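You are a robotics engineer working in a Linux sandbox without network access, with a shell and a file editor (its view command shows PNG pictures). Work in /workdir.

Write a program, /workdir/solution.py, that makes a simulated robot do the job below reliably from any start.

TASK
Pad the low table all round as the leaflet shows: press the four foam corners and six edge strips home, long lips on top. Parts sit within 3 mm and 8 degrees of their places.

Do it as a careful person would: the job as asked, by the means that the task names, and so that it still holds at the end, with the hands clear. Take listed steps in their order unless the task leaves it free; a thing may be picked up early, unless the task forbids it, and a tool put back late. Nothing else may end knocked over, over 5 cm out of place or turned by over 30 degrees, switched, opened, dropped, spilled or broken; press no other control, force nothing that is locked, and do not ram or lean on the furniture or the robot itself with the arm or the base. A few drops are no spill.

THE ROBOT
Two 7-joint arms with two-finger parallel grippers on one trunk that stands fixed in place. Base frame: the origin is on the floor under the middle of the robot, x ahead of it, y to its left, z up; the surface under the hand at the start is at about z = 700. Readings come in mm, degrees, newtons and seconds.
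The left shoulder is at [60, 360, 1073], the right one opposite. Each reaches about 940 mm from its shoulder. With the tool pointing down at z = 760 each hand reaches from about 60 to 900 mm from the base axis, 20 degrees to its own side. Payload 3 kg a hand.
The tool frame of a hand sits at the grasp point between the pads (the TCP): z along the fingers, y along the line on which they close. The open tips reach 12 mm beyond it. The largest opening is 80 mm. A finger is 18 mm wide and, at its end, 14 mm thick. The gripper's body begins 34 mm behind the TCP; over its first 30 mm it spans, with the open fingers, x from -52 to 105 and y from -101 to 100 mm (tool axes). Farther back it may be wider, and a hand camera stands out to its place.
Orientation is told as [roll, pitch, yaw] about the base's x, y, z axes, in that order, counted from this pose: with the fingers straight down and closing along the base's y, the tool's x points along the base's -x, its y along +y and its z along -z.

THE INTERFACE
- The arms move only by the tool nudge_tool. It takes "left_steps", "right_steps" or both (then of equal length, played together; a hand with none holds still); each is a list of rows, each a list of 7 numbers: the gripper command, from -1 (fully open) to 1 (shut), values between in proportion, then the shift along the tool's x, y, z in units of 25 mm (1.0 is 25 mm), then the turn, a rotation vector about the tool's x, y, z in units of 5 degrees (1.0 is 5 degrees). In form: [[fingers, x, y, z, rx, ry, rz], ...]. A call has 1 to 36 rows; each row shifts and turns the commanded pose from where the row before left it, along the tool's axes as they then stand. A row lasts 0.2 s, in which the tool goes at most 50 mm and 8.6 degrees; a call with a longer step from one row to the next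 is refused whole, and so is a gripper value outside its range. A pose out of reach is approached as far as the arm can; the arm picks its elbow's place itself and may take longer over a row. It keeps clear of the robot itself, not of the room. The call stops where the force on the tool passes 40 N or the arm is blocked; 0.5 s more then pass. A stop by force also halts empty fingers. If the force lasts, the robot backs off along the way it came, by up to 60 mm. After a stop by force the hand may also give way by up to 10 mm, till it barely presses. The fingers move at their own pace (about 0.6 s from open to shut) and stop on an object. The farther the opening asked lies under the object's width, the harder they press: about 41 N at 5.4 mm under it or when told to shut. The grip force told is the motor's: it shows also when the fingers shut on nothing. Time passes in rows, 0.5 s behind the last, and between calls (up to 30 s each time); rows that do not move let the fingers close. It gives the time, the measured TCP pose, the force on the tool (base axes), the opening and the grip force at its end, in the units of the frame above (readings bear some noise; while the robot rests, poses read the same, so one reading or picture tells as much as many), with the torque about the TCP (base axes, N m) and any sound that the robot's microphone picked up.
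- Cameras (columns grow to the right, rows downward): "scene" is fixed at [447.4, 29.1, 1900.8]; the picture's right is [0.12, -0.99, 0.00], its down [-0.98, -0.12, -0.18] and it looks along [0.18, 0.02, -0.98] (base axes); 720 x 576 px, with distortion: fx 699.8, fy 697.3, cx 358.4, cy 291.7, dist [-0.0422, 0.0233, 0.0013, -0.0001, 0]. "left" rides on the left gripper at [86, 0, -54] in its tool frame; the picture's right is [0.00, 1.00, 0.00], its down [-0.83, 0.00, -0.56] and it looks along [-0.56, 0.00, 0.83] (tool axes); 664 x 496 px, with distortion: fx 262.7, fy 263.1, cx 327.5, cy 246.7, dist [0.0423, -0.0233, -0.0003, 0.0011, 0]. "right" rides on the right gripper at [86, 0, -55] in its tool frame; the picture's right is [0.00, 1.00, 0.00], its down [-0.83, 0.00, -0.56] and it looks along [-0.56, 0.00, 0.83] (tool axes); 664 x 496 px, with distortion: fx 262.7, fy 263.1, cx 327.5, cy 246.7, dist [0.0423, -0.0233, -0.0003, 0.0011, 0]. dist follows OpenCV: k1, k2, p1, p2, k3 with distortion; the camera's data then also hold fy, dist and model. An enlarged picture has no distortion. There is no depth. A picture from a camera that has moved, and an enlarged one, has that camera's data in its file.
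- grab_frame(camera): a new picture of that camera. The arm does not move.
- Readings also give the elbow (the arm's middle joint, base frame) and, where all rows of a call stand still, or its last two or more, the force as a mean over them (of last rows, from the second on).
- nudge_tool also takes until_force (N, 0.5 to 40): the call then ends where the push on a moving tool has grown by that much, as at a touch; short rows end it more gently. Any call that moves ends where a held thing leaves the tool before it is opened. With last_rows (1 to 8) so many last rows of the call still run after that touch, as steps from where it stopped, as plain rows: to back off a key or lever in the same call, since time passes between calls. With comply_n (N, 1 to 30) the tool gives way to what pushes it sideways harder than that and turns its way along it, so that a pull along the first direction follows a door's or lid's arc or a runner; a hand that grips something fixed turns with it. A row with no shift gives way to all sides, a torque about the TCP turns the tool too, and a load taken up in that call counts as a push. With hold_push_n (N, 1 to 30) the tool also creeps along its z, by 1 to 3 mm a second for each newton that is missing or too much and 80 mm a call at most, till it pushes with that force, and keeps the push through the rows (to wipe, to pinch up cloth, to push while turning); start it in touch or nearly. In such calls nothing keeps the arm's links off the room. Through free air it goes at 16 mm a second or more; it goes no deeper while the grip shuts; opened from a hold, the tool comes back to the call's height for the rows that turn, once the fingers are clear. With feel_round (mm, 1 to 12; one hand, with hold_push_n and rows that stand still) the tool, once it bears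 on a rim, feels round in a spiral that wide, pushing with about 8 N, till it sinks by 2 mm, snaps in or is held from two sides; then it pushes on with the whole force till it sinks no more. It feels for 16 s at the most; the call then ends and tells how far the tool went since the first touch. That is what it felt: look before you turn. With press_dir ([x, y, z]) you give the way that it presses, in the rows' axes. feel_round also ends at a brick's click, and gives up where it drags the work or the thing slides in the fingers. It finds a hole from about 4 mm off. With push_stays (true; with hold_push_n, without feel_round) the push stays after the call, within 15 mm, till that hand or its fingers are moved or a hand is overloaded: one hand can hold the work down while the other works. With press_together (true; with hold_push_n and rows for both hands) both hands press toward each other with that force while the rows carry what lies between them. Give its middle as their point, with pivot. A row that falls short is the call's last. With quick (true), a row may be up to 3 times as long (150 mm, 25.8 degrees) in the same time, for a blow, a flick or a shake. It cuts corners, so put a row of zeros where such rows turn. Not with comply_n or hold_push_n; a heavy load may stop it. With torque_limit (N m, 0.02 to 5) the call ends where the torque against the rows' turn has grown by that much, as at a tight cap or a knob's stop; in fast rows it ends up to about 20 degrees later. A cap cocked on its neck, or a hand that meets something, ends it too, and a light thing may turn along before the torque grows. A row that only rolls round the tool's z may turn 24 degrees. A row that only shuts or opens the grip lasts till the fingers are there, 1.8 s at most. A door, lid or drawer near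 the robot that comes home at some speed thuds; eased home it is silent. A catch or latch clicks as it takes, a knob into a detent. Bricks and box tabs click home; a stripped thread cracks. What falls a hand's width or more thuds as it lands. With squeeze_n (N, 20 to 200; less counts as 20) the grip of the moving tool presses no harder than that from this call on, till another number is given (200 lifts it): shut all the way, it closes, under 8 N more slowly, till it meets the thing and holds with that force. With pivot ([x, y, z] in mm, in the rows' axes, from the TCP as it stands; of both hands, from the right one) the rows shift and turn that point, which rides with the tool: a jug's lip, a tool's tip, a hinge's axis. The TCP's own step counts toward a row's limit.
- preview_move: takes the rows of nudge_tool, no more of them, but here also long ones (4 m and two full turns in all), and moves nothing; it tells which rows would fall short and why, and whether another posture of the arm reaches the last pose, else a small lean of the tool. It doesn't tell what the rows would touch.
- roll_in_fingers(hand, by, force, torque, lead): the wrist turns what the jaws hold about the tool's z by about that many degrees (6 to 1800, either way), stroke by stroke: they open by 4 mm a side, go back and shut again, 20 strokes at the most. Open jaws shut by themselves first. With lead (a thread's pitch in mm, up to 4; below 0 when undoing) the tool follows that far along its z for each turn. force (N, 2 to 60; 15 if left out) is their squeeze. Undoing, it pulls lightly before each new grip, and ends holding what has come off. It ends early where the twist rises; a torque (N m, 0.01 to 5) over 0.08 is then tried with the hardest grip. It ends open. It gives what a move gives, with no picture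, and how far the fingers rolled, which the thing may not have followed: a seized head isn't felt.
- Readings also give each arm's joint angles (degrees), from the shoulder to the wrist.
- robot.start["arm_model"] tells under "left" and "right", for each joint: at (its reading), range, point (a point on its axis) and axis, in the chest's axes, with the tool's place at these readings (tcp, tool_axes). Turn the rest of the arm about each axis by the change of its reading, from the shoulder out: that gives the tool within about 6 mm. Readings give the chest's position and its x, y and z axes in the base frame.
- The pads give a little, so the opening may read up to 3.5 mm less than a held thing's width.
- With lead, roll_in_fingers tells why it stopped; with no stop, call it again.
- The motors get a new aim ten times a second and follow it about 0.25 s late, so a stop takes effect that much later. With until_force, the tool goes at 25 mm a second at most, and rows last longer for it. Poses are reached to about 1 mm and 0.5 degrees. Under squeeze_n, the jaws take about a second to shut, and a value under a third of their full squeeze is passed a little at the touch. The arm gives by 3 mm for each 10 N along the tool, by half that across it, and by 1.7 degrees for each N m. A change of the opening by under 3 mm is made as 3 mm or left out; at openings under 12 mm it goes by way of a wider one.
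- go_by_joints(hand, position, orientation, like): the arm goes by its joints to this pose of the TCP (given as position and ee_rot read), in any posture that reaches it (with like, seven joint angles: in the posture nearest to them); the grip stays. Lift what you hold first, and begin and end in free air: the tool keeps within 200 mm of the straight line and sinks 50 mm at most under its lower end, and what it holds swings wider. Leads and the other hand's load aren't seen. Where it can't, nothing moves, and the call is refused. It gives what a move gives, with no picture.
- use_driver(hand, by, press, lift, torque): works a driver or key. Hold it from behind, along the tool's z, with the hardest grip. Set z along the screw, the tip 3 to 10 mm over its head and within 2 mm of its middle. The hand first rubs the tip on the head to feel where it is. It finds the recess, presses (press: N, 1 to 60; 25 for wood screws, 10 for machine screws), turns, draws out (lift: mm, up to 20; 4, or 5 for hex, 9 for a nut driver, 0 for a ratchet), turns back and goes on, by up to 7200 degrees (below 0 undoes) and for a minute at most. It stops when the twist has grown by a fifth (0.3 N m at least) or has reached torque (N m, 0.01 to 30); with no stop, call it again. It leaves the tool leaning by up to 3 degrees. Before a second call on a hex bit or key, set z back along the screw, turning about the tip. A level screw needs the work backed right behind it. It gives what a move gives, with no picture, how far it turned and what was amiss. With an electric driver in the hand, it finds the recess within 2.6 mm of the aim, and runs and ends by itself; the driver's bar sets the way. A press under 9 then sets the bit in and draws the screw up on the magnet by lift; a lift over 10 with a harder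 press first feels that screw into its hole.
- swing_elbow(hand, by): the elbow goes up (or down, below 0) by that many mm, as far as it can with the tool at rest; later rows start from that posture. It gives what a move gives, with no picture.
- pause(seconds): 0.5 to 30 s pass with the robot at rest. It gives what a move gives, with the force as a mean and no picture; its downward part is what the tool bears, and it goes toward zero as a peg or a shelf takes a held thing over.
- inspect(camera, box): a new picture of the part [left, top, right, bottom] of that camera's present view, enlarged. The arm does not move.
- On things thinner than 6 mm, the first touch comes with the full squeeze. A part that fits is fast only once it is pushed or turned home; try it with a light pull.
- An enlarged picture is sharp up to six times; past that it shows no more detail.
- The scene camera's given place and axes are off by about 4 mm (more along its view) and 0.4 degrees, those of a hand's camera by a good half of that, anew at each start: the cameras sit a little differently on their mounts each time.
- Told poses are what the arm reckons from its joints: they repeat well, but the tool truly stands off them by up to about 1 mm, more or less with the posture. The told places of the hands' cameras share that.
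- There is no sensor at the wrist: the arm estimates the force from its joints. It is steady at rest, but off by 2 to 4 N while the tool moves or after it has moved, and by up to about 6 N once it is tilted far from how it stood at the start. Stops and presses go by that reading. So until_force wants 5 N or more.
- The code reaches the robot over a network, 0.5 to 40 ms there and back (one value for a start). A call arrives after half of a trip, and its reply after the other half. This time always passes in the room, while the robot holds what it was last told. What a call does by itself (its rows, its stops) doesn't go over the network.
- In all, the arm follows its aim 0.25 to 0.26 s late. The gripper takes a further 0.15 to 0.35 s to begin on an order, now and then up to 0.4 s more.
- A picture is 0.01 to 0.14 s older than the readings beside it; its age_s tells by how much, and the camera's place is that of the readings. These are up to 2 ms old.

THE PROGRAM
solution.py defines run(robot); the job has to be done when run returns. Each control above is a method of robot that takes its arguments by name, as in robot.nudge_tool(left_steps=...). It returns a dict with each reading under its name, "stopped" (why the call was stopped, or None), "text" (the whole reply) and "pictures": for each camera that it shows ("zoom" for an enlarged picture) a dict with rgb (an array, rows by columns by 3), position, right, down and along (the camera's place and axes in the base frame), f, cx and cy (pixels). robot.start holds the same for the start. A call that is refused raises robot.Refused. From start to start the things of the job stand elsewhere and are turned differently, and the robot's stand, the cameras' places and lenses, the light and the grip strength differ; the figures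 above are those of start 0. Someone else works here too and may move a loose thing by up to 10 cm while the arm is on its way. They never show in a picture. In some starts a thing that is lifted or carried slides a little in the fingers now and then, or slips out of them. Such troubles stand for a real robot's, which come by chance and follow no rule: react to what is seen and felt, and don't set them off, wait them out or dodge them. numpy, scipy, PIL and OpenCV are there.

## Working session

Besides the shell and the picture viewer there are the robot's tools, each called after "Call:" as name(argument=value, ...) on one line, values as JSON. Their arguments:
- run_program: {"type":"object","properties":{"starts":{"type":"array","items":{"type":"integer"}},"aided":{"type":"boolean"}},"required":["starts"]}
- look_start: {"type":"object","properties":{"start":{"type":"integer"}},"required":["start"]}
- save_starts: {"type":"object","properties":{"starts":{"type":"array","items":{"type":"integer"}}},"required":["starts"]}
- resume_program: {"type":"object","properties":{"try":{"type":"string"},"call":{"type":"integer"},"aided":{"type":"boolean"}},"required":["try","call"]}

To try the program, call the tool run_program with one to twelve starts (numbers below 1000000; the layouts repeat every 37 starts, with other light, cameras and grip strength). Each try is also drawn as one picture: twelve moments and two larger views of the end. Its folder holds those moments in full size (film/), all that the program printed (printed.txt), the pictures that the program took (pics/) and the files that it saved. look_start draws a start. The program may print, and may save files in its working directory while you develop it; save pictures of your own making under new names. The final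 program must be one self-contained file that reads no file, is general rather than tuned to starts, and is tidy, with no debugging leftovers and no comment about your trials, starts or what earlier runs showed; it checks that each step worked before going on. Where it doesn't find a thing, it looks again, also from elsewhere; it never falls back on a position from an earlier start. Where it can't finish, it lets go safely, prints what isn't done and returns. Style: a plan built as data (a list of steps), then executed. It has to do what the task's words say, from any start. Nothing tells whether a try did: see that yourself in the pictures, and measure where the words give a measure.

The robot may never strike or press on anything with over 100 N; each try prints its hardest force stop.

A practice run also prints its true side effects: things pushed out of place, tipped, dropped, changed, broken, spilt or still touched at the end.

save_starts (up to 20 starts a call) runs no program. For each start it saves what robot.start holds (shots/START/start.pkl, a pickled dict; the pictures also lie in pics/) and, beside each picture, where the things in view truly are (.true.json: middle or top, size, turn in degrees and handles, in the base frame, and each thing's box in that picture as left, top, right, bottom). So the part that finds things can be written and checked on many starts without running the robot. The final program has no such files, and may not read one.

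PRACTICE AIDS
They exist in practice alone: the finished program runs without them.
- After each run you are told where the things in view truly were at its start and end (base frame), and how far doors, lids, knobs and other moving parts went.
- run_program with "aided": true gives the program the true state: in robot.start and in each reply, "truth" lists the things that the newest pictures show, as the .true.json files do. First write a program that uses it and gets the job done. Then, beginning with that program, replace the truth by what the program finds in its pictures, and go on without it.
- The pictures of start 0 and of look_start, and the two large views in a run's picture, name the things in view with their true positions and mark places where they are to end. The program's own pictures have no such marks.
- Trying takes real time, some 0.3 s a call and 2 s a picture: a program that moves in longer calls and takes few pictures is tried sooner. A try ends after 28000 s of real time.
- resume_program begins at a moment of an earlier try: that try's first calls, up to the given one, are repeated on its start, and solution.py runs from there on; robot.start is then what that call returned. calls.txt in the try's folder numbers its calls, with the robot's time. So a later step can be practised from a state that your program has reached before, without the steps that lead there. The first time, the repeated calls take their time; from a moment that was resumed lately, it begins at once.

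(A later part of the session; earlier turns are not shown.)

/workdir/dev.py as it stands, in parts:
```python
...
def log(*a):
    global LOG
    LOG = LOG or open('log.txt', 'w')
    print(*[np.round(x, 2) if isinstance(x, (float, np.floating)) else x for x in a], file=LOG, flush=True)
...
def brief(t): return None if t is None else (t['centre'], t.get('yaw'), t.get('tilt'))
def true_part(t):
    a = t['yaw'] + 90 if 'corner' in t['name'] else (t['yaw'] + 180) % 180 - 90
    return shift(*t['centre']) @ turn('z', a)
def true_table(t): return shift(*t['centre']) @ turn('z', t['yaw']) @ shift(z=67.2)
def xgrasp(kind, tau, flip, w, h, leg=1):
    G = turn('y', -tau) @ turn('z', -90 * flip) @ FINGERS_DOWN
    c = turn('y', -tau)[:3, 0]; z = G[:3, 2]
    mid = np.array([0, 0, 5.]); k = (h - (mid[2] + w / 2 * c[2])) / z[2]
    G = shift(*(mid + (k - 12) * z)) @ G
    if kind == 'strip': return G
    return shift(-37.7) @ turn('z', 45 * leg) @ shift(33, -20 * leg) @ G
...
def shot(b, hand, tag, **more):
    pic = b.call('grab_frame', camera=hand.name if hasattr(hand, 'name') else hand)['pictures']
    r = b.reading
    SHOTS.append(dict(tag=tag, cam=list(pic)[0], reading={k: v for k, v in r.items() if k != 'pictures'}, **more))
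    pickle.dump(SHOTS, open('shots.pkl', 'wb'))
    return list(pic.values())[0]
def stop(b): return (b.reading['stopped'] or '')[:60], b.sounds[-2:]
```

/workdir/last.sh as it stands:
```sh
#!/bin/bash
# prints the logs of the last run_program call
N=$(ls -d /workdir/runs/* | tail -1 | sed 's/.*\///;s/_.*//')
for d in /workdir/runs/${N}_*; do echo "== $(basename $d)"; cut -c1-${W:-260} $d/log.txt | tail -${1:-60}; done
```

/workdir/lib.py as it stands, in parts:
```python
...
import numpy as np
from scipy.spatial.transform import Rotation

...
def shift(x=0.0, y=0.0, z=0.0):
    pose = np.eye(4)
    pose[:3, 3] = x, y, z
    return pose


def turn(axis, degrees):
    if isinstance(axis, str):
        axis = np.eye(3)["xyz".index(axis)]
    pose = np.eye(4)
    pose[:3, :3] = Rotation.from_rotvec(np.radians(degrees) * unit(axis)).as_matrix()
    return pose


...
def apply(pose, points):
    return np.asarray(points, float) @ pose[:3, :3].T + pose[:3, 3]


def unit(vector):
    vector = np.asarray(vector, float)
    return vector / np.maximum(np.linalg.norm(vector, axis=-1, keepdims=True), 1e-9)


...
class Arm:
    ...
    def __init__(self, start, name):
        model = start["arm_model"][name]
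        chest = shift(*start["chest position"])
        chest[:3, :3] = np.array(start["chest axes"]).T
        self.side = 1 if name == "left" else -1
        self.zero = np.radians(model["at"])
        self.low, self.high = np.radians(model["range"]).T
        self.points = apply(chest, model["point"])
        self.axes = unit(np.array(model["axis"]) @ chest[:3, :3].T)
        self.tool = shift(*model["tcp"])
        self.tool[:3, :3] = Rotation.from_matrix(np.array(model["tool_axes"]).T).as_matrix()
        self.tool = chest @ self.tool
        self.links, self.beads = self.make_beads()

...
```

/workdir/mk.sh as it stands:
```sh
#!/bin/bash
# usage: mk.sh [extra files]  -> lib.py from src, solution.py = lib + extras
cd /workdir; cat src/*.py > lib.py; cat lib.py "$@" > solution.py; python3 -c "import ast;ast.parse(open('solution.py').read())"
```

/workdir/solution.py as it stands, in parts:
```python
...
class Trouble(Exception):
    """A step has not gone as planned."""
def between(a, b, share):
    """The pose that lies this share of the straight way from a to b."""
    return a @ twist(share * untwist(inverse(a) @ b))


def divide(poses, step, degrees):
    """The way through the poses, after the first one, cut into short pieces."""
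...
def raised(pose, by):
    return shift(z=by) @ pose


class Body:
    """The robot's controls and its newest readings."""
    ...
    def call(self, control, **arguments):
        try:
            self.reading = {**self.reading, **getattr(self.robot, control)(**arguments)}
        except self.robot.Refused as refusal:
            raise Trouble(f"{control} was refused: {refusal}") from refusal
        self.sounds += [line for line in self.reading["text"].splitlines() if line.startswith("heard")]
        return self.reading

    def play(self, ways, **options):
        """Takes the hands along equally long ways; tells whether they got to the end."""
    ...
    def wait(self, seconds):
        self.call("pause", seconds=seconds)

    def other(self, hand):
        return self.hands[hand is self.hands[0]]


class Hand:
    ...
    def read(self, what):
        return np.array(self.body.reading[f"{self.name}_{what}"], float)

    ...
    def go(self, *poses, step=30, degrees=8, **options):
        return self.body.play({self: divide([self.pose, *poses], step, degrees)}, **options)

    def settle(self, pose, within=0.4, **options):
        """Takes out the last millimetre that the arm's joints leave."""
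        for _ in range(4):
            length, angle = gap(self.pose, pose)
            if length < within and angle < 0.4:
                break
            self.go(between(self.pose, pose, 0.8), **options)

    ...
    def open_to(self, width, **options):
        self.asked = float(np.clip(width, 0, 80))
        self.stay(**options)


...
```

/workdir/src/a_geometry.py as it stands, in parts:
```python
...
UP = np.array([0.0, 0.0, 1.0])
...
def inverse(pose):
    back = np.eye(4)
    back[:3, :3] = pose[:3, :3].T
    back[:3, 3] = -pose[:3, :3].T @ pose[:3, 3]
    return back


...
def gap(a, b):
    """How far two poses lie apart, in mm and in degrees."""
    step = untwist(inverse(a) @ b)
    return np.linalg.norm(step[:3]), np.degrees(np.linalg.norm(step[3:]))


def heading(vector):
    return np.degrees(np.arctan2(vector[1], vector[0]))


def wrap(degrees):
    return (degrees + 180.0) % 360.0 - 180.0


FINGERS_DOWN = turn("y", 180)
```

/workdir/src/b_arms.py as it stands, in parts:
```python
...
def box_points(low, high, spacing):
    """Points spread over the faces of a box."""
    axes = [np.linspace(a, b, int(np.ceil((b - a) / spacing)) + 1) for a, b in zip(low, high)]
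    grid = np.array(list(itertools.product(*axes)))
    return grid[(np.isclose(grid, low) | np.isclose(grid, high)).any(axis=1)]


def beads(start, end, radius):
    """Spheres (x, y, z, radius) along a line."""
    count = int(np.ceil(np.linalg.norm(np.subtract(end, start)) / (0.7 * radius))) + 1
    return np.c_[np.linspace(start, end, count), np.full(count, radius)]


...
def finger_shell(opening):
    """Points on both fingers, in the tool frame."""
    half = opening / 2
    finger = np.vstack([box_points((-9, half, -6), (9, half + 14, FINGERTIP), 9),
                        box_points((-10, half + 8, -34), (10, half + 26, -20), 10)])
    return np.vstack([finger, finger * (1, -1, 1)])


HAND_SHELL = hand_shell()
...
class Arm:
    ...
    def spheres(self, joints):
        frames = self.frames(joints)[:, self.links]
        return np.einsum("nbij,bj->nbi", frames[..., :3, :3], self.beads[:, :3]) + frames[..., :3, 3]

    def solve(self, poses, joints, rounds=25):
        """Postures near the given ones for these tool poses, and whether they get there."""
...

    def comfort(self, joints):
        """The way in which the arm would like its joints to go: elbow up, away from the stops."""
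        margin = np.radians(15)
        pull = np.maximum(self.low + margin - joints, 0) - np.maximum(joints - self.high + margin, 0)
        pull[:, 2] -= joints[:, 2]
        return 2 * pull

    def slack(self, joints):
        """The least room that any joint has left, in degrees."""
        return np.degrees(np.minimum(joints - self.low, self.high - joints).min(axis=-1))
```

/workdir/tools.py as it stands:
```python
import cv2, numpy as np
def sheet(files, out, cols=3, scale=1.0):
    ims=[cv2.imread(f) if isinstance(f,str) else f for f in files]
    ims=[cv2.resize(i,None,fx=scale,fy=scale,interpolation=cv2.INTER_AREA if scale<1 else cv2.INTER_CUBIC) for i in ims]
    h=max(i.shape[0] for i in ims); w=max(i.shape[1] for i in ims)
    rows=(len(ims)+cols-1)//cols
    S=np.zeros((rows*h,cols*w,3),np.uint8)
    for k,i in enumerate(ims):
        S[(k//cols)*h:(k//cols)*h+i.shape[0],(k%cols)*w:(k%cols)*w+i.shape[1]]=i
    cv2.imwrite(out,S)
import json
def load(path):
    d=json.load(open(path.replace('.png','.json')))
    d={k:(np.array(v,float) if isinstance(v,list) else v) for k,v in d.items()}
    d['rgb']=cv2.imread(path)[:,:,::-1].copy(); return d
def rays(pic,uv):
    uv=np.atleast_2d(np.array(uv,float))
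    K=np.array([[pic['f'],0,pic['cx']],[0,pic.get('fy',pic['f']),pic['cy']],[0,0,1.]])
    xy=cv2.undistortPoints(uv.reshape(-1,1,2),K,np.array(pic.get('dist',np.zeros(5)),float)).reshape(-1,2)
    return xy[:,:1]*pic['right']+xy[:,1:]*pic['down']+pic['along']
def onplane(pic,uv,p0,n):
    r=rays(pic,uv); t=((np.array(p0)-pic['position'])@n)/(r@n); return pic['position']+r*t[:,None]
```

View /workdir/pics/a.png

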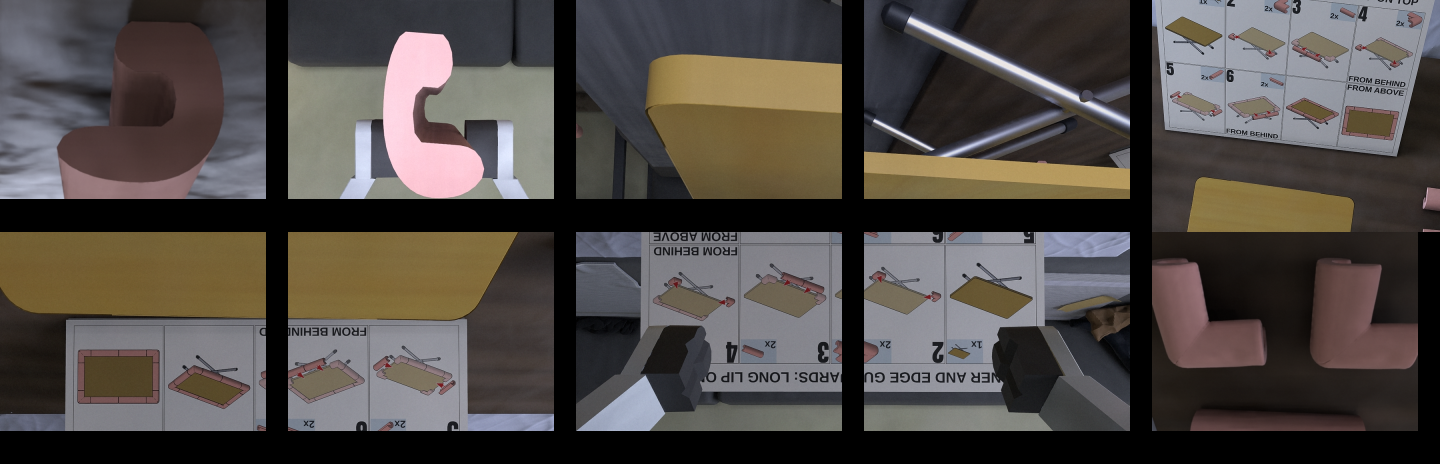

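```bash
cd /workdir; python3 - <<'EOF'
from tools import *
from lib import *
import json
p=load('runs/004_start0/pics/005_zoom.png')
T=json.load(open('shots/0/pics/000_scene.true.json'))['things']
for t in T:
    if 'strip' in t['name']: print(t['centre'],t['yaw'])
print(p['position'],p['along'],p['f'])
# choose strip whose end is hit
best=None
for t in T:
    if 'strip' not in t['name']: continue
    P=shift(*t['centre'])@turn('z',(t['yaw']+180)%180-90)
    for s in (1,-1):
        e=apply(P,(0,s*69.5,0)); d=e-p['position']; a=np.degrees(np.arccos(unit(d)@p['along']))
        if best is None or a<best[0]: best=(a,P,s)
a,P,s=best; print(a,s,P[:3,3])
k=16; g=np.arange(-24*k,24*k)/k
U,Z=np.meshgrid(g,-g)
W=apply(P,np.stack([U,0*U+s*69.5,Z],-1))-p['position']
mx=(p['cx']+p['f']*(W@p['right'])/(W@p['along'])).astype('f4'); my=(p['cy']+p['f']*(W@p['down'])/(W@p['along'])).astype('f4')
im=cv2.remap(p['rgb'][:,:,::-1].copy(),mx,my,cv2.INTER_CUBIC); im=cv2.convertScaleAbs(im,alpha=1.8)
for v in range(-20,21,5):
    c=int((v+24)*k); cv2.line(im,(c,0),(c,im.shape[0]),(0,255,0),1); cv2.line(im,(0,c),(im.shape[0],c),(0,255,0),1)
    cv2.putText(im,str(v),(c+2,12),0,.4,(0,255,255)); cv2.putText(im,str(-v),(2,c-2),0,.4,(0,255,255))
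cv2.imwrite('pics/a.png',im)
EOF
```

```text
[711.0, 415.0, 732.0] -88.0
[711.0, -255.0, 732.0] -93.0
[783.0, 415.0, 732.0] -91.0
[783.0, -255.0, 732.0] -88.0
[855.0, 415.0, 732.0] -93.0
[855.0, -255.0, 732.0] -91.0
[ 710.2 -502.1  787. ] [ 8.000e-04  9.352e-01 -3.542e-01] 2182.9
3.6370150628997893 -1 [ 711. -255.  732.]
```

View /workdir/pics/a.png

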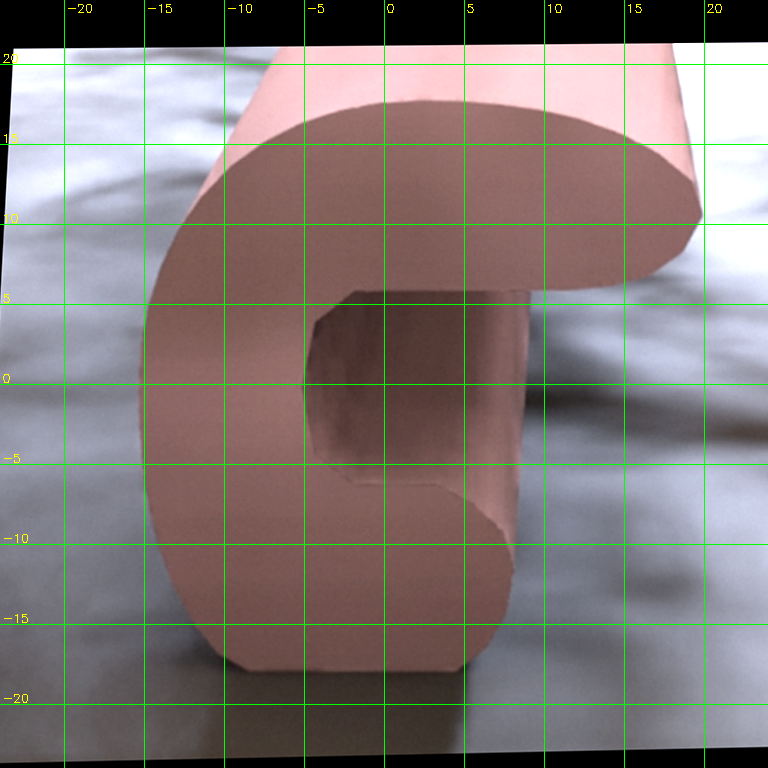

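```bash
cd /workdir; python3 - <<'EOF'
import numpy as np
px=[(250,671),(456,671),(480,653),(503,620),(514,570),(503,532),(475,502),(437,484),(355,484),(316,455),(302,385),(315,322),(355,291),(563,290),(648,277),(683,252),(703,216),(692,181),(660,153),(625,136),(560,114),(490,103),(425,100),(360,107),(305,122),(260,145),(224,173),(185,221),(146,315),(139,385),(144,464),(158,544),(187,610),(216,652)]
p=np.array(px)/16-24; p[:,1]*=-1
p=(p-[2.3,-0.1])*[34.3/35.25,34.4/35.65]
print([tuple(map(float,np.round(x,1))) for x in p])
EOF
cat t1.py | head -30
cat > src/d_things.py <<'EOF'


# ---------------------------------------------------------------- the things of the job

class Solid:
    """A union of convex pieces, each given by its corners."""

    def __init__(self, *pieces):
        hulls = [ConvexHull(piece) for piece in pieces]
        planes = [np.unique(hull.equations.round(4), axis=0) for hull in hulls]
        self.planes = np.array([np.resize(each, (max(map(len, planes)), 4)) for each in planes], np.float32)
        self.points = np.vstack([hull.points[hull.vertices] for hull in hulls])
        self.low, self.high = self.points.min(axis=0), self.points.max(axis=0)
        edges = [(hull.points[np.delete(hull.simplices[a], k)], hull.equations[[a, b]])
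                 for hull in hulls for (a, k), b in np.ndenumerate(hull.neighbors)
                 if a < b and hull.equations[a, :3] @ hull.equations[b, :3] < 0.99999]
        self.edges, self.sides = map(np.array, zip(*edges))

    def hit(self, eye, rays):
        """How far along each ray the solid begins, and its normal there."""
        depth, normals = np.full(len(rays), np.inf), np.zeros((len(rays), 3))
        with np.errstate(divide="ignore", invalid="ignore"):
            ends = np.stack([(self.low - eye) / rays, (self.high - eye) / rays])
            near = np.flatnonzero(np.maximum(ends.min(axis=0).max(axis=1), 0) < ends.max(axis=0).min(axis=1))
            slopes = np.tensordot(rays[near].astype(np.float32), self.planes[..., :3], (1, 2))
            crossings = -(self.planes @ np.append(eye, 1).astype(np.float32)) / slopes
        entries = np.where(slopes < 0, crossings, -np.inf)
        inside = entries.max(axis=2)
        inside[(inside > np.where(slopes > 0, crossings, np.inf).min(axis=2)) | (inside < 0)] = np.inf
        piece, each = inside.argmin(axis=1), np.arange(len(near))
        depth[near] = inside[each, piece]
        normals[near] = self.planes[piece, entries[each, piece].argmax(axis=1), :3]
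        return depth, normals

    def outline(self, eye):
        """The edges on the pieces' outlines as seen from the eye, and the way out of the piece at each."""
        facing = self.sides @ np.append(eye, 1) > 0
        chosen = facing[:, 0] != facing[:, 1]
        return self.edges[chosen], self.sides[chosen, :, :3].sum(axis=1)


# The section of the foam as three convex pieces; the first number grows towards the mouth.
SECTION = [[(-16.5, 5.9), (-14.3, 9.9), (-12.0, 12.8), (-9.8, 14.5), (-7.0, 15.9), (-3.7, 16.8), (0.3, 17.2),
            (4.2, 17.0), (8.5, 16.4), (12.4, 15.1), (16.5, 12.3), (17.2, 10.2), (15.9, 8.1), (13.8, 6.5), (8.6, 5.9)],
           [(-16.5, 5.9), (-17.2, 0.0), (-16.7, -5.9), (-6.5, -5.9), (-6.5, 5.9)],
           [(-16.7, -5.9), (-16.0, -9.6), (-14.2, -13.5), (-12.5, -16.1), (-10.4, -17.2), (2.1, -17.2), (3.6, -16.1),
            (5.0, -14.1), (5.7, -11.1), (5.0, -8.8), (3.3, -7.0), (1.0, -5.9)]]
FOAM = 34.4
STRIP_LENGTH, LEG_LENGTH = 139.0, 66.0
CORNER_TIP = -37.7
TOP_SIZE, TOP_ROUNDING = np.array([384.0, 243.0, 11.6]), 15.0
TABLE_HEIGHT = 146.0


def corner_piece(section, leg):
    """One convex piece of one leg, from its end face round to the mitre."""
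    bend, points = 10.9, []
    for u, z in section:
        inset = u + FOAM / 2
        points.append((LEG_LENGTH, inset, z))
        if inset >= bend:
            points.append((inset, inset, z))
        else:
            points += [(bend - (bend - inset) * np.sin(a), bend - (bend - inset) * np.cos(a), z)
                       for a in np.radians([0, 22.5, 45])]
    return apply(shift(CORNER_TIP) @ turn("z", 45), np.array(points) * (1, -1, 1)) * (1, leg, 1)


def table_top():
    arc = np.radians(np.linspace(0, 90, 5))
    quarter = TOP_SIZE[:2] / 2 - TOP_ROUNDING + TOP_ROUNDING * np.c_[np.cos(arc), np.sin(arc)]
    quarter = np.c_[quarter, np.full(5, TOP_SIZE[2] / 2)]
    return Solid(np.vstack([quarter * signs for signs in itertools.product((1, -1), repeat=3)]))


SOLIDS = {"strip": Solid(*[[(u, y * STRIP_LENGTH / 2, z) for u, z in piece for y in (1, -1)] for piece in SECTION]),
          "corner": Solid(*[corner_piece(piece, leg) for piece in SECTION for leg in (1, -1)]),
          "table": table_top()}
EOF
sed -i 's/^from scipy.spatial.transform import Rotation/from scipy.spatial import ConvexHull\nfrom scipy.spatial.transform import Rotation/' src/a_geometry.py
./mk.sh; python3 -c "
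from lib import *
for k,s in SOLIDS.items(): print(k,s.planes.shape,len(s.edges),s.low,s.high)"
```

```text
[(-10.4, -17.2), (2.1, -17.2), (3.6, -16.1), (5.0, -14.1), (5.7, -11.1), (5.0, -8.8), (3.3, -7.0), (1.0, -5.9), (-4.0, -5.9), (-6.4, -4.2), (-7.2, 0.0), (-6.4, 3.8), (-4.0, 5.7), (8.6, 5.8), (13.8, 6.5), (15.9, 8.1), (17.2, 10.2), (16.5, 12.3), (14.5, 14.0), (12.4, 15.1), (8.5, 16.4), (4.2, 17.0), (0.3, 17.2), (-3.7, 16.8), (-7.0, 15.9), (-9.8, 14.5), (-12.0, 12.8), (-14.3, 9.9), (-16.7, 4.3), (-17.1, 0.0), (-16.8, -4.7), (-16.0, -9.6), (-14.2, -13.5), (-12.5, -16.1)]
from lib import *
from tools import *
import pickle
from base import project
ims=[]
for i in (9,27,17,8):
    s=pickle.load(open(f'shots/{i}/start.pkl','rb')); pic=s['pictures']['scene']; im=pic['rgb'][:,:,::-1].copy()
    im=cv2.resize(im,None,fx=1.3,fy=1.3,interpolation=cv2.INTER_CUBIC)
    for n in ('left','right'):
        a=Arm(s,n); S=a.spheres(np.radians(s[n+'_joint angles']))[0]
        uv=project(pic,S)*1.3; z=(S-pic['position'])@pic['along']
        m=np.zeros(im.shape[:2],np.uint8)
        for (u,v),zz,r in zip(uv,z,a.beads[:,3]):
            if zz>100: cv2.circle(m,(int(u),int(v)),int(1.3*pic['f']*r/zz),255,-1)
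        cv2.drawContours(im,cv2.findContours(m,cv2.RETR_LIST,cv2.CHAIN_APPROX_NONE)[0],-1,(0,0,255),1)
        for u,v in project(pic,apply(a.tool,np.vstack([HAND_SHELL,finger_shell(80)])))*1.3: cv2.circle(im,(int(u),int(v)),0,(0,200,0),-1)
    ims.append(im)
sheet(ims,'pics/a.png',2)
strip (3, 17, 4) 96 [-17.2 -69.5 -17.2] [17.2 69.5 17.2]
corner (6, 27, 4) 288 [-33.18507217 -46.66904756 -17.2       ] [33.29352083 46.66904756 17.2       ]
table (1, 22, 4) 60 [-192.  -121.5   -5.8] [192.  121.5   5.8]
```

```bash
cd /workdir; python3 - <<'EOF'
s=open('src/d_things.py').read()
s=s.replace('''    def outline(self, eye):''','''    def distance(self, points):
        """About how far each point lies outside."""
        far = np.linalg.norm(np.maximum(np.maximum(self.low - points, points - self.high), 0), axis=-1)
        near = far < 15
        inside = np.tensordot(points[near], self.planes[..., :3], (1, 2)) + self.planes[..., 3]
        far[near] = np.maximum(inside.max(axis=2).min(axis=1), np.where(far[near] > 0, far[near], -np.inf))
        return far

    def outline(self, eye):''')
s=s.replace('''          "table": table_top()}
''','''          "table": table_top(),
          "legs": Solid(box_points((-150, -85, TOP_SIZE[2] / 2 - TABLE_HEIGHT), (150, 85, 0), 300))}


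@dataclass(eq=False)
class Thing:
    """Something with a pose, which counts from what carries it: a hand, the table or the room."""
    kind: str
    pose: np.ndarray
    carrier: object = None

    @property
    def solid(self):
        return SOLIDS[self.kind]

    @property
    def place(self):
        return self.pose if self.carrier is None else self.carrier.pose @ self.pose
''')
open('src/d_things.py','w').write(s)
s=open('src/b_arms.py').read()
s=s.replace('''    def comfort(self, joints):''','''    def reach(self, poses):
        """Postures for these tool poses, and how awkward each is: 0 at ease, 1 at a limit, inf out of reach."""
        poses = np.asarray(poses).reshape(-1, 4, 4)
        joints = np.tile(np.radians([0, 30, 0, 105, 0, 45, -45.0]), (len(poses), 1))
        way = poses[:, :3, 3] - self.points[0]
        joints[:, 0] = np.arctan2(way[:, 1], way[:, 0]) * self.axes[0, 2]
        frames = self.frames(joints)[:, 6]
        spin = poses[:, :3, :3] @ (frames @ self.tool)[:, :3, :3].transpose(0, 2, 1)
        joints[:, 6] += np.einsum("ni,ni->n", Rotation.from_matrix(spin).as_rotvec(), frames[:, :3, :3] @ self.axes[6])
        joints, there = self.solve(poses, np.clip(joints, self.low, self.high))
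        stretch = (80 - np.degrees(joints[:, 3])) / 42
        strain = np.maximum.reduce([stretch, (35 - self.slack(joints)) / 27, np.zeros(len(poses))]) ** 2
        return joints, np.where(there & (strain <= 1), strain, np.inf)

    def comfort(self, joints):''')
open('src/b_arms.py','w').write(s)
EOF
cat > src/f_routes.py <<'EOF'


# ---------------------------------------------------------------- keeping clear

def spread_over(poses, points):
    """The points of a frame at each of its poses."""
    poses = np.asarray(poses).reshape(-1, 4, 4)
    return np.einsum("nij,pj->npi", poses[:, :3, :3], points) + poses[:, None, :3, 3]


def room_for(points, things, radii=0.0):
    """For each row of points, the least distance to any of the things."""
    room = np.full(len(points), 1e3)
    for thing in things:
        room = np.minimum(room, (thing.solid.distance(apply(inverse(thing.place), points)) - radii).min(axis=1))
    return room


def room_for_arm(arm, poses, joints, things):
    """The least distance of the gripper's body and of the arm's links from the things."""
    links = arm.beads[:, 3] > 45
    return np.minimum(room_for(spread_over(poses, HAND_SHELL), things),
                      room_for(arm.spheres(joints)[:, links], things, arm.beads[links, 3]))


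def room_between(arm, joints, other, other_joints):
    """For each posture of the one arm, the least distance to any posture of the other."""
    theirs = other.spheres(other_joints).reshape(-1, 3)
    radii = arm.beads[:, 3, None] + np.tile(other.beads[:, 3], len(theirs) // len(other.beads))
    return np.array([(cdist(mine, theirs) - radii).min() for mine in arm.spheres(joints)])


def swing(start, goal, long_way):
    """Poses from start to goal, turning about the upright either way round."""
    first, last = heading(start[:3, 1]), heading(goal[:3, 1])
    yaw = wrap(last - first)
    yaw -= 360 * np.sign(yaw) * long_way
    unturned = shift(*goal[:3, 3]) @ turn("z", -yaw) @ shift(*-goal[:3, 3]) @ goal
    length, angle = gap(start, unturned)
    count = int(np.ceil(max(length / 40, (abs(yaw) + angle) / 8, 1)))
    way = [between(start, unturned, (k + 1) / count) for k in range(count)]
    for k, pose in enumerate(way):
        pose[:3, :3] = turn("z", yaw * (k + 1) / count)[:3, :3] @ pose[:3, :3]
    return way


def follow(arm, way, joints):
    """The postures along a way, or None where the arm cannot follow it."""
    postures = []
    for pose in way:
        joints, there = arm.solve(pose, joints, rounds=6)
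        if not there[0] or arm.slack(joints)[0] < 3:
            return None
        postures.append(joints[0])
    return np.array(postures)


def routes(hand, goal, cruise):
    """Ways up from where the hand is, across and down to the goal, the plainest first."""
    start = hand.pose
    side = hand.arm.points[0] * (1, 0.9, 1) + (430, 0, 0)
    for extra, detour in ((0, False), (90, False), (0, True), (200, False), (120, True)):
        up, over = (raised(pose, max(cruise + extra - pose[2, 3], 0)) for pose in (start, goal))
        for long_way in (False, True):
            across = swing(up, over, long_way)
            if detour:
                middle = across[len(across) // 2]
                middle = shift(*(side - middle[:3, 3]) * (1, 1, 0)) @ middle
                across = swing(up, middle, False) + swing(middle, over, False)
            yield [pose for pose in divide([start, up], 40, 8) + across + divide([over, goal], 40, 8)]
EOF
sed -i 's/^from scipy.spatial.transform import Rotation/from scipy.spatial.distance import cdist\nfrom scipy.spatial.transform import Rotation/' src/a_geometry.py
cat > src/g_grips.py <<'EOF'


# ---------------------------------------------------------------- grips and seats

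@dataclass
class Grip:
    pose: np.ndarray  # of the tool, in the guard's frame
    width: float
    cost: float


def grip_on(kind, lean, rake, flip, leg=1, tip=7.0):
    """A grip from above whose finger on the open side stays over the table's top.

    A strip is taken across, a corner between the end of one leg and the back of the other.  The hand
    leans outwards, so that the pads face each other through the foam, and may be raked sideways.
    """
    frame = shift() if kind == "strip" else shift(CORNER_TIP) @ turn("z", 45 * leg) @ shift(y=-20 * leg)
    tool = turn("y", -lean) @ turn("x", rake) @ turn("z", 90 * flip) @ FINGERS_DOWN
    across = turn("y", -lean)[:3, 0]
    points = apply(inverse(frame), SOLIDS[kind].points)
    back, front = (points @ across).min(), (points @ across).max()
    width = front - back
    tool = shift(*across * (back + front) / 2) @ tool
    fingers = apply(tool, finger_shell(width - 4))
    lowest = fingers[fingers @ across > (back + front) / 2, 2].min()
    tool = shift(*turn("y", -lean)[:3, 2] * (tip - lowest) / np.cos(np.radians(lean))) @ tool
    return Grip(frame @ tool, width, (rake / 25) ** 2)
EOF
cat >> dev.py <<'EOF'
def xtravel(hand, goal, cruise=980, other=None):
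    for way in routes(hand, goal, cruise):
        J = follow(hand.arm, way, hand.joints)
        if J is None: continue
        o = hand.body.other(hand)
        if room_between(hand.arm, J, o.arm, o.joints).min() < 12: continue
        if not hand.body.play({hand: way}): raise Trouble(hand.body.reading['stopped'])
        return
    raise Trouble('no route')
def xhome(hand):
    xtravel(hand, shift(480, 420 * hand.arm.side, 1080) @ turn('z', -65 * hand.arm.side) @ FINGERS_DOWN)
def xhold(holder, pusher, T, seat, poses):
    J, c = pusher.arm.reach(poses)
    cand = []
    for x in (-120, -80, -40, 0, 40, 80, 120):
        for yaw in range(0, 360, 30):
            for lean in (0, 12, 24):
                p = apply(T, (x, 0, 5.8))
                cand.append((shift(*p) @ turn('z', yaw) @ turn('y', lean) @ FINGERS_DOWN @ shift(z=-12), abs(np.cross(p - seat[:3, 3], seat[:3, 0])[2]), lean))
    H, ch = holder.arm.reach([c[0] for c in cand])
    room = room_between(holder.arm, H, pusher.arm, J)
    cost = ch + np.array([(c[1] / 80) ** 2 + (c[2] / 30) ** 2 for c in cand]) + (np.maximum(60 - room, 0) / 30) ** 2
    k = np.argmin(cost); log('hold', apply(inverse(T), cand[k][0][:3, 3]), 'off', cand[k][1], 'lean', cand[k][2], 'room', room[k])
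    return cand[k][0]
def xpress(holder, H, force=28):
    holder.asked = 0
    xtravel(holder, raised(H, 40)); holder.go(raised(H, 12)); f0 = holder.force
    holder.go(raised(H, -20), step=5, until_force=8)
    for _ in range(4):
        missing = force - (holder.force - f0)[2]
        if missing < 3: break
        holder.go(raised(holder.pose, -missing * 0.25), step=3)
    log('held', holder.force - f0, holder.pose[:3, 3], H[:3, 3])
def xrel(b, kind, seat_in_table):
    tb = near(b.reading['truth'], 'table', [600, 0]); T = true_table(tb); S = T @ seat_in_table
    t = near(b.reading['truth'], kind, S[:3, 3])
    return apply(inverse(S), t['centre']), t['yaw'], t['tilt'], 'T', brief(tb)
def zoom(b, hand, P, half=60):
    cam = hand.pose @ shift(86, 0, -54) @ turn('y', -34) @ turn('z', 90)
    q = apply(inverse(cam), P); u, v = 329 + 262 * q[0] / q[2], 247 + 262 * q[1] / q[2]
    u = np.clip(u, half, 664 - half); v = np.clip(v, half * .75, 496 - half * .75)
    b.call('inspect', camera=hand.name, box=[int(u - half), int(v - half * .75), int(u + half), int(v + half * .75)])
EOF
cat > body.py <<'EOF'
def run(robot):
    b = Body(robot); L, Rt = b.hands
    for h in b.hands: xhome(h)
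    truth = robot.start['truth']
    todo = [(L, 'corner', (618, 355), shift(-180.5, -109.3) @ turn('z', 45), 0, 0),
            (Rt, 'corner', (617, -206), shift(180.5, -109.3) @ turn('z', 135), 0, 0),
            (L, 'strip', (711, 415), shift(-69.9, -119.1) @ turn('z', 90), -0.0, 0),
            (Rt, 'strip', (711, -255), shift(69.9, -119.1) @ turn('z', 90), 0, 0)]
    for hand, kind, at, seat0, dy, dz in todo:
        T = true_table(near(b.reading['truth'], 'table', [600, 0])); seat = T @ seat0
        part = true_part(near(truth, kind, at)); holder = b.other(hand)
        grips = [grip_on(kind, 20 if kind == 'strip' else 9, 0, f, l) for f in (1, -1) for l in ((1, -1) if kind == 'corner' else (1,))]
        cost = hand.arm.reach([part @ g.pose for g in grips])[1] + hand.arm.reach([seat @ g.pose for g in grips])[1]
        obst = [Thing('table', T)]
        cost += 100 * (room_for(spread_over([raised(part @ g.pose, z) for g in grips for z in (0, 40, 80)], HAND_SHELL), obst).reshape(-1, 3).min(1) < 10)
        g = grips[int(np.argmin(cost))]; log(hand.name, kind, cost, g.width)
        G = part @ g.pose
        hand.asked = min(80, g.width + 14); xtravel(hand, raised(G, 60)); shot(b, hand, 'pre', part=part)
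        hand.go(raised(G, 25)); hand.go(G, step=5, until_force=10); hand.settle(G)
        hand.open_to(g.width - 4.5); b.wait(2); log('grip', hand.opening, hand.read('gripper_force'))
        shot(b, hand, 'gripped', part=part)
        hand.go(raised(G, 40), step=10)
        xpress(holder, xhold(holder, hand, T, seat, [raised(seat @ shift(-d) @ g.pose, z) for d, z in ((0, 0), (20, 0), (20, 100))]))
        T = true_table(near(b.reading['truth'], 'table', [600, 0])); seat = T @ seat0
        at_ = lambda d, z=0: seat @ shift(-d, dy, z + dz) @ g.pose
        d0 = 17 if kind == 'corner' else 40
        xtravel(hand, at_(d0, 90)); shot(b, hand, 'over', seat=seat)
        hand.go(at_(d0, 20)); shot(b, hand, 'over', seat=seat)
        hand.go(at_(d0), step=5, until_force=8); hand.settle(at_(d0)); shot(b, hand, 'level', seat=seat); f0 = hand.force
        for d in ([14, 12, 10, 8, 6] if kind == 'corner' else [30, 20, 14, 11, 8, 5, 2, 0, -2, -4]):
            ok = hand.go(at_(d), step=2, until_force=25)
            log(d, stop(b), 'F', seat[:3, :3].T @ (hand.force - f0), 'at', (inverse(seat) @ hand.pose @ inverse(g.pose))[:3, 3], xrel(b, kind, seat0), hand.opening, hand.read('gripper_force'), holder.force)
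            if d in (14, 8): shot(b, hand, 'in', seat=seat)
            if b.sounds or not ok: break
        hand.open_to(min(80, g.width + 10)); hand.go(raised(hand.pose, 40)); log('released', xrel(b, kind, seat0)); shot(b, hand, 'released', seat=seat)
        if not b.sounds:
            back = -33.2 if kind == 'corner' else -17.2
            P = seat @ shift(back - 9, 0, 2) @ turn('z', 180) @ turn('z', 180) @ FINGERS_DOWN
            opts = [P, P @ turn('z', 180)]; P = opts[int(np.argmin(hand.arm.reach(opts)[1]))]
            pp = lambda d, z=0: shift(*(-d * seat[:3, 0] + z * UP)) @ P
            hand.asked = 0; xtravel(hand, pp(28, 50), cruise=900); hand.go(pp(28), step=5, until_force=8); hand.settle(pp(28)); f0 = hand.force
            for d in (14, 10, 7, 4, 2, 0, -2, -4, -6):
                ok = hand.go(pp(d), step=2, until_force=25)
                log('p', d, stop(b), 'F', seat[:3, :3].T @ (hand.force - f0), 'at', seat[:3, :3].T @ (hand.pose - P)[:3, 3], xrel(b, kind, seat0), holder.force)
                if b.sounds or not ok: break
            hand.go(pp(20), pp(20, 50)); shot(b, hand, 'pressed', seat=seat)
        b.sounds.clear()
        xhome(hand); holder.go(raised(holder.pose, 40), step=10); xhome(holder); log('end', xrel(b, kind, seat0))
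    shot(b, 'scene', 'end')
EOF
./mk.sh dev.py body.py; python3 -c "
from solution import *
for k,l in (('strip',20),('corner',9)):
    g=grip_on(k,l,0,1); print(g.pose,g.width); print(xgrasp(k,l,-1,g.width-4,7))"
```

```text
[[-0.  -0.9  0.3 -3.8]
 [-1.   0.   0.   0. ]
 [-0.  -0.3 -0.9 12.5]
 [ 0.   0.   0.   1. ]] 38.03025131437416
[[-0.  -0.9  0.3 -2.7]
 [-1.   0.   0.  -0. ]
 [-0.  -0.3 -0.9 12.5]
 [ 0.   0.   0.   1. ]]
[[ 0.7 -0.7  0.1 -1. ]
 [-0.7 -0.7  0.1  8.5]
 [-0.  -0.2 -1.  13.8]
 [ 0.   0.   0.   1. ]] 68.30722245141087
[[ 0.7 -0.7  0.1 -1.2]
 [-0.7 -0.7  0.1  8.2]
 [-0.  -0.2 -1.  13.8]
 [ 0.   0.   0.   1. ]]
```

```bash
cd /workdir; sed -i 's/g.width - 4.5/g.width - 6.5/' body.py; sed -i 's/finger_shell(width - 4)/finger_shell(width - 6.5)/' src/g_grips.py; ./mk.sh dev.py body.py
```

```text
(no output)
```

Call:
run_program(starts=[36], aided=true)

```text
start 36: the program ran to its end; ended at 260 s after 193 calls; force stops 0; side effects: none; picture: runs/014_start36/film.png
truly, at the start (base frame, mm): low table middle [710.0, 80.0, 788.0], turned -90.0 degrees; foam corner piece middle [618.0, 355.0, 732.0], turned 41.0 degrees; foam corner piece middle [617.0, -206.0, 732.0], turned 44.0 degrees; foam corner piece middle [617.0, -304.0, 732.0], turned 47.0 degrees; foam corner piece middle [616.0, 449.0, 732.0], turned 50.0 degrees; foam edge strip middle [711.0, 415.0, 732.0], turned -88.0 degrees; foam edge strip middle [711.0, -255.0, 732.0], turned -93.0 degrees; foam edge strip middle [783.0, 415.0, 732.0], turned -91.0 degrees; foam edge strip middle [783.0, -255.0, 732.0], turned -88.0 degrees; foam edge strip middle [855.0, 415.0, 732.0], turned -93.0 degrees; foam edge strip middle [855.0, -255.0, 732.0], turned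 -91.0 degrees; sponge middle [572.0, -435.0, 716.0]
truly, at the end (base frame, mm): low table middle [716.0, 77.0, 788.0], turned -91.0 degrees; foam corner piece middle [609.0, 260.0, 855.0], turned -136.0 degrees; foam corner piece middle [602.0, -101.0, 855.0], turned -46.0 degrees; foam corner piece middle [617.0, -304.0, 732.0], turned 47.0 degrees; foam corner piece middle [616.0, 449.0, 732.0], turned 50.0 degrees; foam edge strip middle [598.0, 150.0, 855.0], turned -91.0 degrees; foam edge strip middle [595.0, 9.0, 855.0], turned -91.0 degrees; foam edge strip middle [783.0, 415.0, 732.0], turned -91.0 degrees; foam edge strip middle [783.0, -255.0, 732.0], turned -88.0 degrees; foam edge strip middle [855.0, 414.0, 732.0], turned -93.0 degrees; foam edge strip middle [855.0, -255.0, 732.0], turned -91.0 degrees; sponge middle [572.0, -435.0, 716.0]; spare corner guard middle [609.0, -539.0, 719.0], turned -134.0 degrees; guard tray middle [655.0, -595.0, 717.0], turned -90.0 degrees
```

```bash
cd /workdir; ./last.sh 80 | sed 's/array//g; s/  */ /g'
```

```text
== 014_start36
left corner [ 0.5 100. 100. 100.1] 68.31
grip 62.6 1.6
hold [40. 0. 17.8] off 78.63 lean 0 room 66.62
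held [-6.1 -2.7 24. ] [710.6 40.3 873.3] [710. 40. 873.]
14 ('', []) F [-3.6 1.9 1.1] at [-16.2 0.7 0.1] (([-17.1, 0.6, 2.8]), -135.0, 97, 'T', ([711.0, 79.0, 788.0], -90.0, 0)) 65.5 13.9 [-3.2 -2.6 23.4]
12 ('', []) F [-8.3 2.1 -0.6] at [-14.2 1. -0.2] (([-16.4, 1.3, 2.8]), -135.0, 98, 'T', ([712.0, 78.0, 788.0], -90.0, 0)) 65.5 12.6 [-0.6 -3.9 22. ]
10 ('', []) F [-9.5 3.2 3.2] at [-9.3 0.1 0.4] (([-13.6, 1.3, 2.8]), -134.0, 94, 'T', ([713.0, 78.0, 788.0], -90.0, 0)) 65.5 12.4 [ 0.2 -4.3 22.2]
8 ('', []) F [-10.8 3.3 2.2] at [-8.7 -0.1 0.4] (([-13.6, 1.3, 2.8]), -134.0, 94, 'T', ([713.0, 78.0, 788.0], -90.0, 0)) 65.5 13.1 [-0.2 -4.3 22.2]
6 ('', []) F [-10.2 1.8 0.7] at [-5.4 -0.4 -0.2] (([-15.2, -0.4, 2.8]), -134.0, 95, 'T', ([714.0, 76.0, 788.0], -91.0, 0)) 65.1 12.3 [ 1.1 -5.6 22.8]
released (([-15.9, -1.2, -0.2]), -134.0, 90, 'T', ([714.0, 76.0, 788.0], -91.0, 0))
p 14 ('', []) F [-0.4 -0.3 0. ] at [-13.8 -0.1 -0.6] (([-15.9, -1.2, -0.2]), -134.0, 90, 'T', ([714.0, 76.0, 788.0], -91.0, 0)) [ 0.7 -4.7 22.7]
p 10 ('', []) F [-0.8 0.3 -0.1] at [-9.6 0.4 0.1] (([-15.9, -1.2, -0.2]), -134.0, 90, 'T', ([714.0, 76.0, 788.0], -91.0, 0)) [ 0.7 -4.9 23. ]
p 7 ('', []) F [-0.6 -0.8 -0.1] at [-7.4 -0.2 -0.4] (([-14.5, -1.1, -0.2]), -133.0, 91, 'T', ([714.0, 76.0, 788.0], -91.0, 0)) [ 0.7 -5.5 23. ]
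p 4 ('', []) F [-0.4 0.4 0.2] at [-4. 0.4 0.8] (([-10.9, -1.8, -0.2]), -135.0, 90, 'T', ([714.0, 76.0, 788.0], -91.0, 0)) [ 1. -5.2 22.7]
p 2 ('', []) F [-0.7 -0.7 -0.1] at [-1.7 0.2 -0.9] (([-8.8, -2.4, -0.2]), -135.0, 91, 'T', ([714.0, 76.0, 788.0], -91.0, 0)) [ 0.4 -5.5 23.1]
p 0 ('', []) F [-0.4 0.1 0.6] at [-0.2 -0.6 0. ] (([-7.4, -2.4, -0.2]), -135.0, 91, 'T', ([714.0, 76.0, 788.0], -91.0, 0)) [ 1.3 -5.4 22.3]
p -2 ('', []) F [-1.1 0.4 0.5] at [2.3 0.1 0.8] (([-4.5, -2.4, -0.2]), -135.0, 90, 'T', ([714.0, 76.0, 788.0], -91.0, 0)) [ 0.8 -5.3 23. ]
p -4 ('', []) F [-1.3 0. -0.5] at [ 3.6 -0.1 -0.1] (([-3.2, -0.9, -0.2]), -135.0, 90, 'T', ([714.0, 76.0, 788.0], -91.0, 0)) [ 0.9 -5.3 22.8]
p -6 ('', []) F [-3. -1. -0.5] at [ 5.4 0.4 -0.5] (([-1.7, -0.9, -0.2]), -136.0, 90, 'T', ([714.0, 76.0, 788.0], -91.0, 0)) [ 0.7 -5.6 22.9]
end (([-1.7, -0.9, -0.2]), -136.0, 90, 'T', ([714.0, 76.0, 788.0], -91.0, 0))
right corner [100.5 100.1 0. inf] 68.31
grip 61.9 2.0
hold [-4.9 -0.1 16.8] off 50.35 lean 24 room 57.45
held [-8.8 3.1 24.3] [714.3 81.7 874.7] [714. 80.9 872. ]
14 ('', []) F [-1.9 1.5 0.2] at [-13.8 0.1 -0.3] (([-14.1, -0.9, 0.8]), -46.0, 89, 'T', ([714.0, 76.0, 788.0], -91.0, 0)) 66.8 20.9 [-5. 1.6 24.8]
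12 ('', []) F [-1.4 1.7 -1.9] at [-12. 0.3 0.3] (([-11.3, -0.8, 0.8]), -46.0, 89, 'T', ([714.0, 76.0, 788.0], -91.0, 0)) 66.8 20.4 [-5.1 1.6 24.8]
10 ('', []) F [-4.6 3.9 -0.2] at [-9.6 -0. -0.5] (([-9.9, -0.8, -0.2]), -46.0, 89, 'T', ([714.0, 76.0, 788.0], -91.0, 0)) 66.8 20.6 [-4.4 1.4 24.3]
8 ('', []) F [-4.6 2.5 -1.6] at [-8.7 -0.8 -0.8] (([-8.4, -2.2, -0.2]), -46.0, 90, 'T', ([714.0, 76.0, 788.0], -91.0, 0)) 66.8 20.3 [-4.7 1.7 24.5]
6 ('', []) F [-2.8 1. -6.4] at [-5.6 -0.7 -1. ] (([-5.6, -2.1, -0.2]), -46.0, 90, 'T', ([714.0, 76.0, 788.0], -91.0, 0)) 66.8 20.6 [-5.5 2. 25.3]
released (([-4.9, -1.4, -0.2]), -46.0, 90, 'T', ([714.0, 76.0, 788.0], -91.0, 0))
p 14 ('', []) F [ 0.3 -0.7 -0.2] at [-13.9 0. -0.4] (([-4.9, -1.4, -0.2]), -46.0, 90, 'T', ([714.0, 76.0, 788.0], -91.0, 0)) [-4.9 1.5 24.8]
p 10 ('', []) F [-1.9 -0.4 0.2] at [-10.1 0. -0.2] (([-4.9, -1.4, -0.2]), -46.0, 90, 'T', ([714.0, 76.0, 788.0], -91.0, 0)) [-5.2 1.4 25. ]
p 7 ('', []) F [ 0.1 -0.9 -2.1] at [-7.1 -1.1 1.2] (([-4.9, -1.4, -0.2]), -46.0, 90, 'T', ([714.0, 76.0, 788.0], -91.0, 0)) [-4.9 1.7 24.8]
p 4 ('', []) F [-0.4 -0.6 -0.6] at [-3.8 0.8 -0.1] (([-4.9, -1.4, -0.2]), -47.0, 90, 'T', ([714.0, 76.0, 788.0], -91.0, 0)) [-5. 1.8 24.8]
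p 2 ('', []) F [ 0.4 -0.4 -0.3] at [-2.5 -0.1 -0.8] (([-3.5, -1.4, -0.2]), -46.0, 90, 'T', ([714.0, 76.0, 788.0], -91.0, 0)) [-4. 1. 23.9]
p 0 ('', []) F [-1.3 -0.5 -1.1] at [-0. 0.6 0.3] (([-1.4, -0.6, -0.2]), -46.0, 90, 'T', ([714.0, 76.0, 788.0], -91.0, 0)) [-4.9 1.7 25. ]
p -2 ('', ['heard: snap']) F [-2.6 1.3 -0.2] at [1.7 0. 0.4] (([ 0. , -0.6, -0.2]), -46.0, 90, 'T', ([714.0, 76.0, 788.0], -91.0, 0)) [-4.5 1.8 24.5]
end (([ 0. , -0.6, -0.2]), -46.0, 90, 'T', ([714.0, 76.0, 788.0], -91.0, 0))
left strip [inf 0.] 38.03
grip 31.8 2.0
hold [81.2 2.2 17.5] off 149.9 lean 12 room 50.29
held [-10. -3.1 26. ] [714.7 -5.9 874.8] [714.8 -5.2 872.7]
30 ('', []) F [-1. -0.6 -0.2] at [-29.5 -0.1 0.3] (([-30.2, 0.5, 0.8]), -91.0, 90, 'T', ([714.0, 76.0, 788.0], -91.0, 0)) 35.3 13.9 [-6.3 -2.7 25.2]
20 ('', []) F [-1.1 -0.4 -0.2] at [-20.2 0.5 -0.4] (([-21.2, 1.7, 0.8]), -91.0, 91, 'T', ([714.0, 76.0, 788.0], -91.0, 0)) 36.0 15.7 [-5.9 -2.2 24.6]
14 ('', []) F [-0.8 0.2 -0.7] at [-14. 0.2 0.2] (([-15.2, 0.8, 0.8]), -91.0, 91, 'T', ([714.0, 76.0, 788.0], -91.0, 0)) 36.0 14.9 [-6. -2.2 24.7]
11 ('', []) F [-0.1 0.1 0.8] at [-11.1 0.2 0.1] (([-12.2, 0.8, 0.8]), -91.0, 90, 'T', ([714.0, 76.0, 788.0], -91.0, 0)) 36.0 15.5 [-6.5 -2.5 25.8]
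8 ('', []) F [-0.4 -0.1 -0.6] at [-7.6 -0.1 -0.2] (([-8.2, 0.9, 0.8]), -91.0, 90, 'T', ([714.0, 76.0, 788.0], -91.0, 0)) 36.0 14.9 [-6.3 -3.1 25.4]
5 ('', []) F [-3.9 0.4 -0.9] at [-6.1 0.2 -0.4] (([-7.2, 0.9, 0.8]), -91.0, 91, 'T', ([714.0, 76.0, 788.0], -91.0, 0)) 36.0 14.9 [-6. -2.1 25.4]
2 ('', []) F [-2.6 0.1 -5.5] at [-1.4 -0.6 -0.8] (([-2.1, -0. , -0.2]), -91.0, 91, 'T', ([714.0, 76.0, 788.0], -91.0, 0)) 36.0 15.4 [-5.8 -2.2 25.7]
0 ('', []) F [-4.5 -1.3 -6.7] at [-0.5 -0.1 -0.9] (([-2.1, -0. , -0.2]), -91.0, 91, 'T', ([715.0, 76.0, 788.0], -91.0, 0)) 36.0 14.9 [-5.4 -2.1 25.5]
-2 ('', ['heard: snap']) F [-2. 0.5 -8. ] at [ 2.3 1.2 -0.8] (([ 0.8, 1. , -0.2]), -91.0, 90, 'T', ([715.0, 77.0, 788.0], -91.0, 0)) 36.0 15.3 [-4.2 -1.9 25.2]
released (([ 0.8, 1. , -0.2]), -91.0, 90, 'T', ([715.0, 77.0, 788.0], -91.0, 0))
end (([ 0.8, 1. , -0.2]), -91.0, 90, 'T', ([715.0, 77.0, 788.0], -91.0, 0))
right strip [ 0. inf] 38.03
grip 32.2 2.6
hold [-44.9 -0.1 16.8] off 109.9 lean 24 room 28.28
held [-9.9 2.5 25.7] [716. 121.5 874.8] [715.7 121.9 872. ]
30 ('', []) F [-1.3 -0.4 1.7] at [-30.1 -0.3 -0.5] (([-30.7, 0.3, -1.2]), -91.0, 94, 'T', ([715.0, 77.0, 788.0], -91.0, 0)) 35.0 10.9 [-7.1 1.9 26.9]
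20 ('', []) F [-1.3 -0.3 0.8] at [-20.2 0.2 -0.4] (([-20.7, 0.4, -1.2]), -91.0, 94, 'T', ([715.0, 77.0, 788.0], -91.0, 0)) 35.7 16.1 [-7.2 1.8 27.2]
14 ('', []) F [-1. -0. 0.9] at [-13.3 -0.4 0.5] (([-13.7, -0.4, -0.2]), -91.0, 93, 'T', ([715.0, 77.0, 788.0], -91.0, 0)) 35.7 16.0 [-7. 2. 26.7]
11 ('', []) F [-1.7 -0. 0.8] at [-11.6 -0.3 -0.3] (([-11.7, 0.6, -1.2]), -91.0, 93, 'T', ([715.0, 77.0, 788.0], -91.0, 0)) 35.7 15.3 [-7.5 2. 27.5]
8 ('', []) F [-1. -0.2 0.4] at [-8.1 0.3 0. ] (([-8.7, 0.7, -0.2]), -91.0, 94, 'T', ([715.0, 77.0, 788.0], -91.0, 0)) 35.7 15.5 [-6.9 1.8 26.9]
5 ('', []) F [-1.5 -0.5 1.9] at [-4.9 0.2 0.2] (([-4.7, 0.7, -0.2]), -91.0, 94, 'T', ([715.0, 77.0, 788.0], -91.0, 0)) 35.7 15.6 [-7. 1.9 27.1]
2 ('', []) F [-2.1 0.1 1.7] at [-3. -0.1 0.4] (([-2.7, -0.2, -0.2]), -91.0, 94, 'T', ([715.0, 77.0, 788.0], -91.0, 0)) 35.7 15.5 [-6.3 1.3 26.4]
0 ('', ['heard: snap']) F [-5.7 -1.1 3.2] at [-0. -0.4 0.6] (([-0.7, -0.2, -0.2]), -91.0, 94, 'T', ([715.0, 77.0, 788.0], -91.0, 0)) 35.7 15.3 [-6.4 1.7 26.5]
released (([ 0.3, -0.2, -0.2]), -91.0, 90, 'T', ([715.0, 77.0, 788.0], -91.0, 0))
end (([-0.7, -0.2, -0.2]), -91.0, 90, 'T', ([716.0, 77.0, 788.0], -91.0, 0))
```

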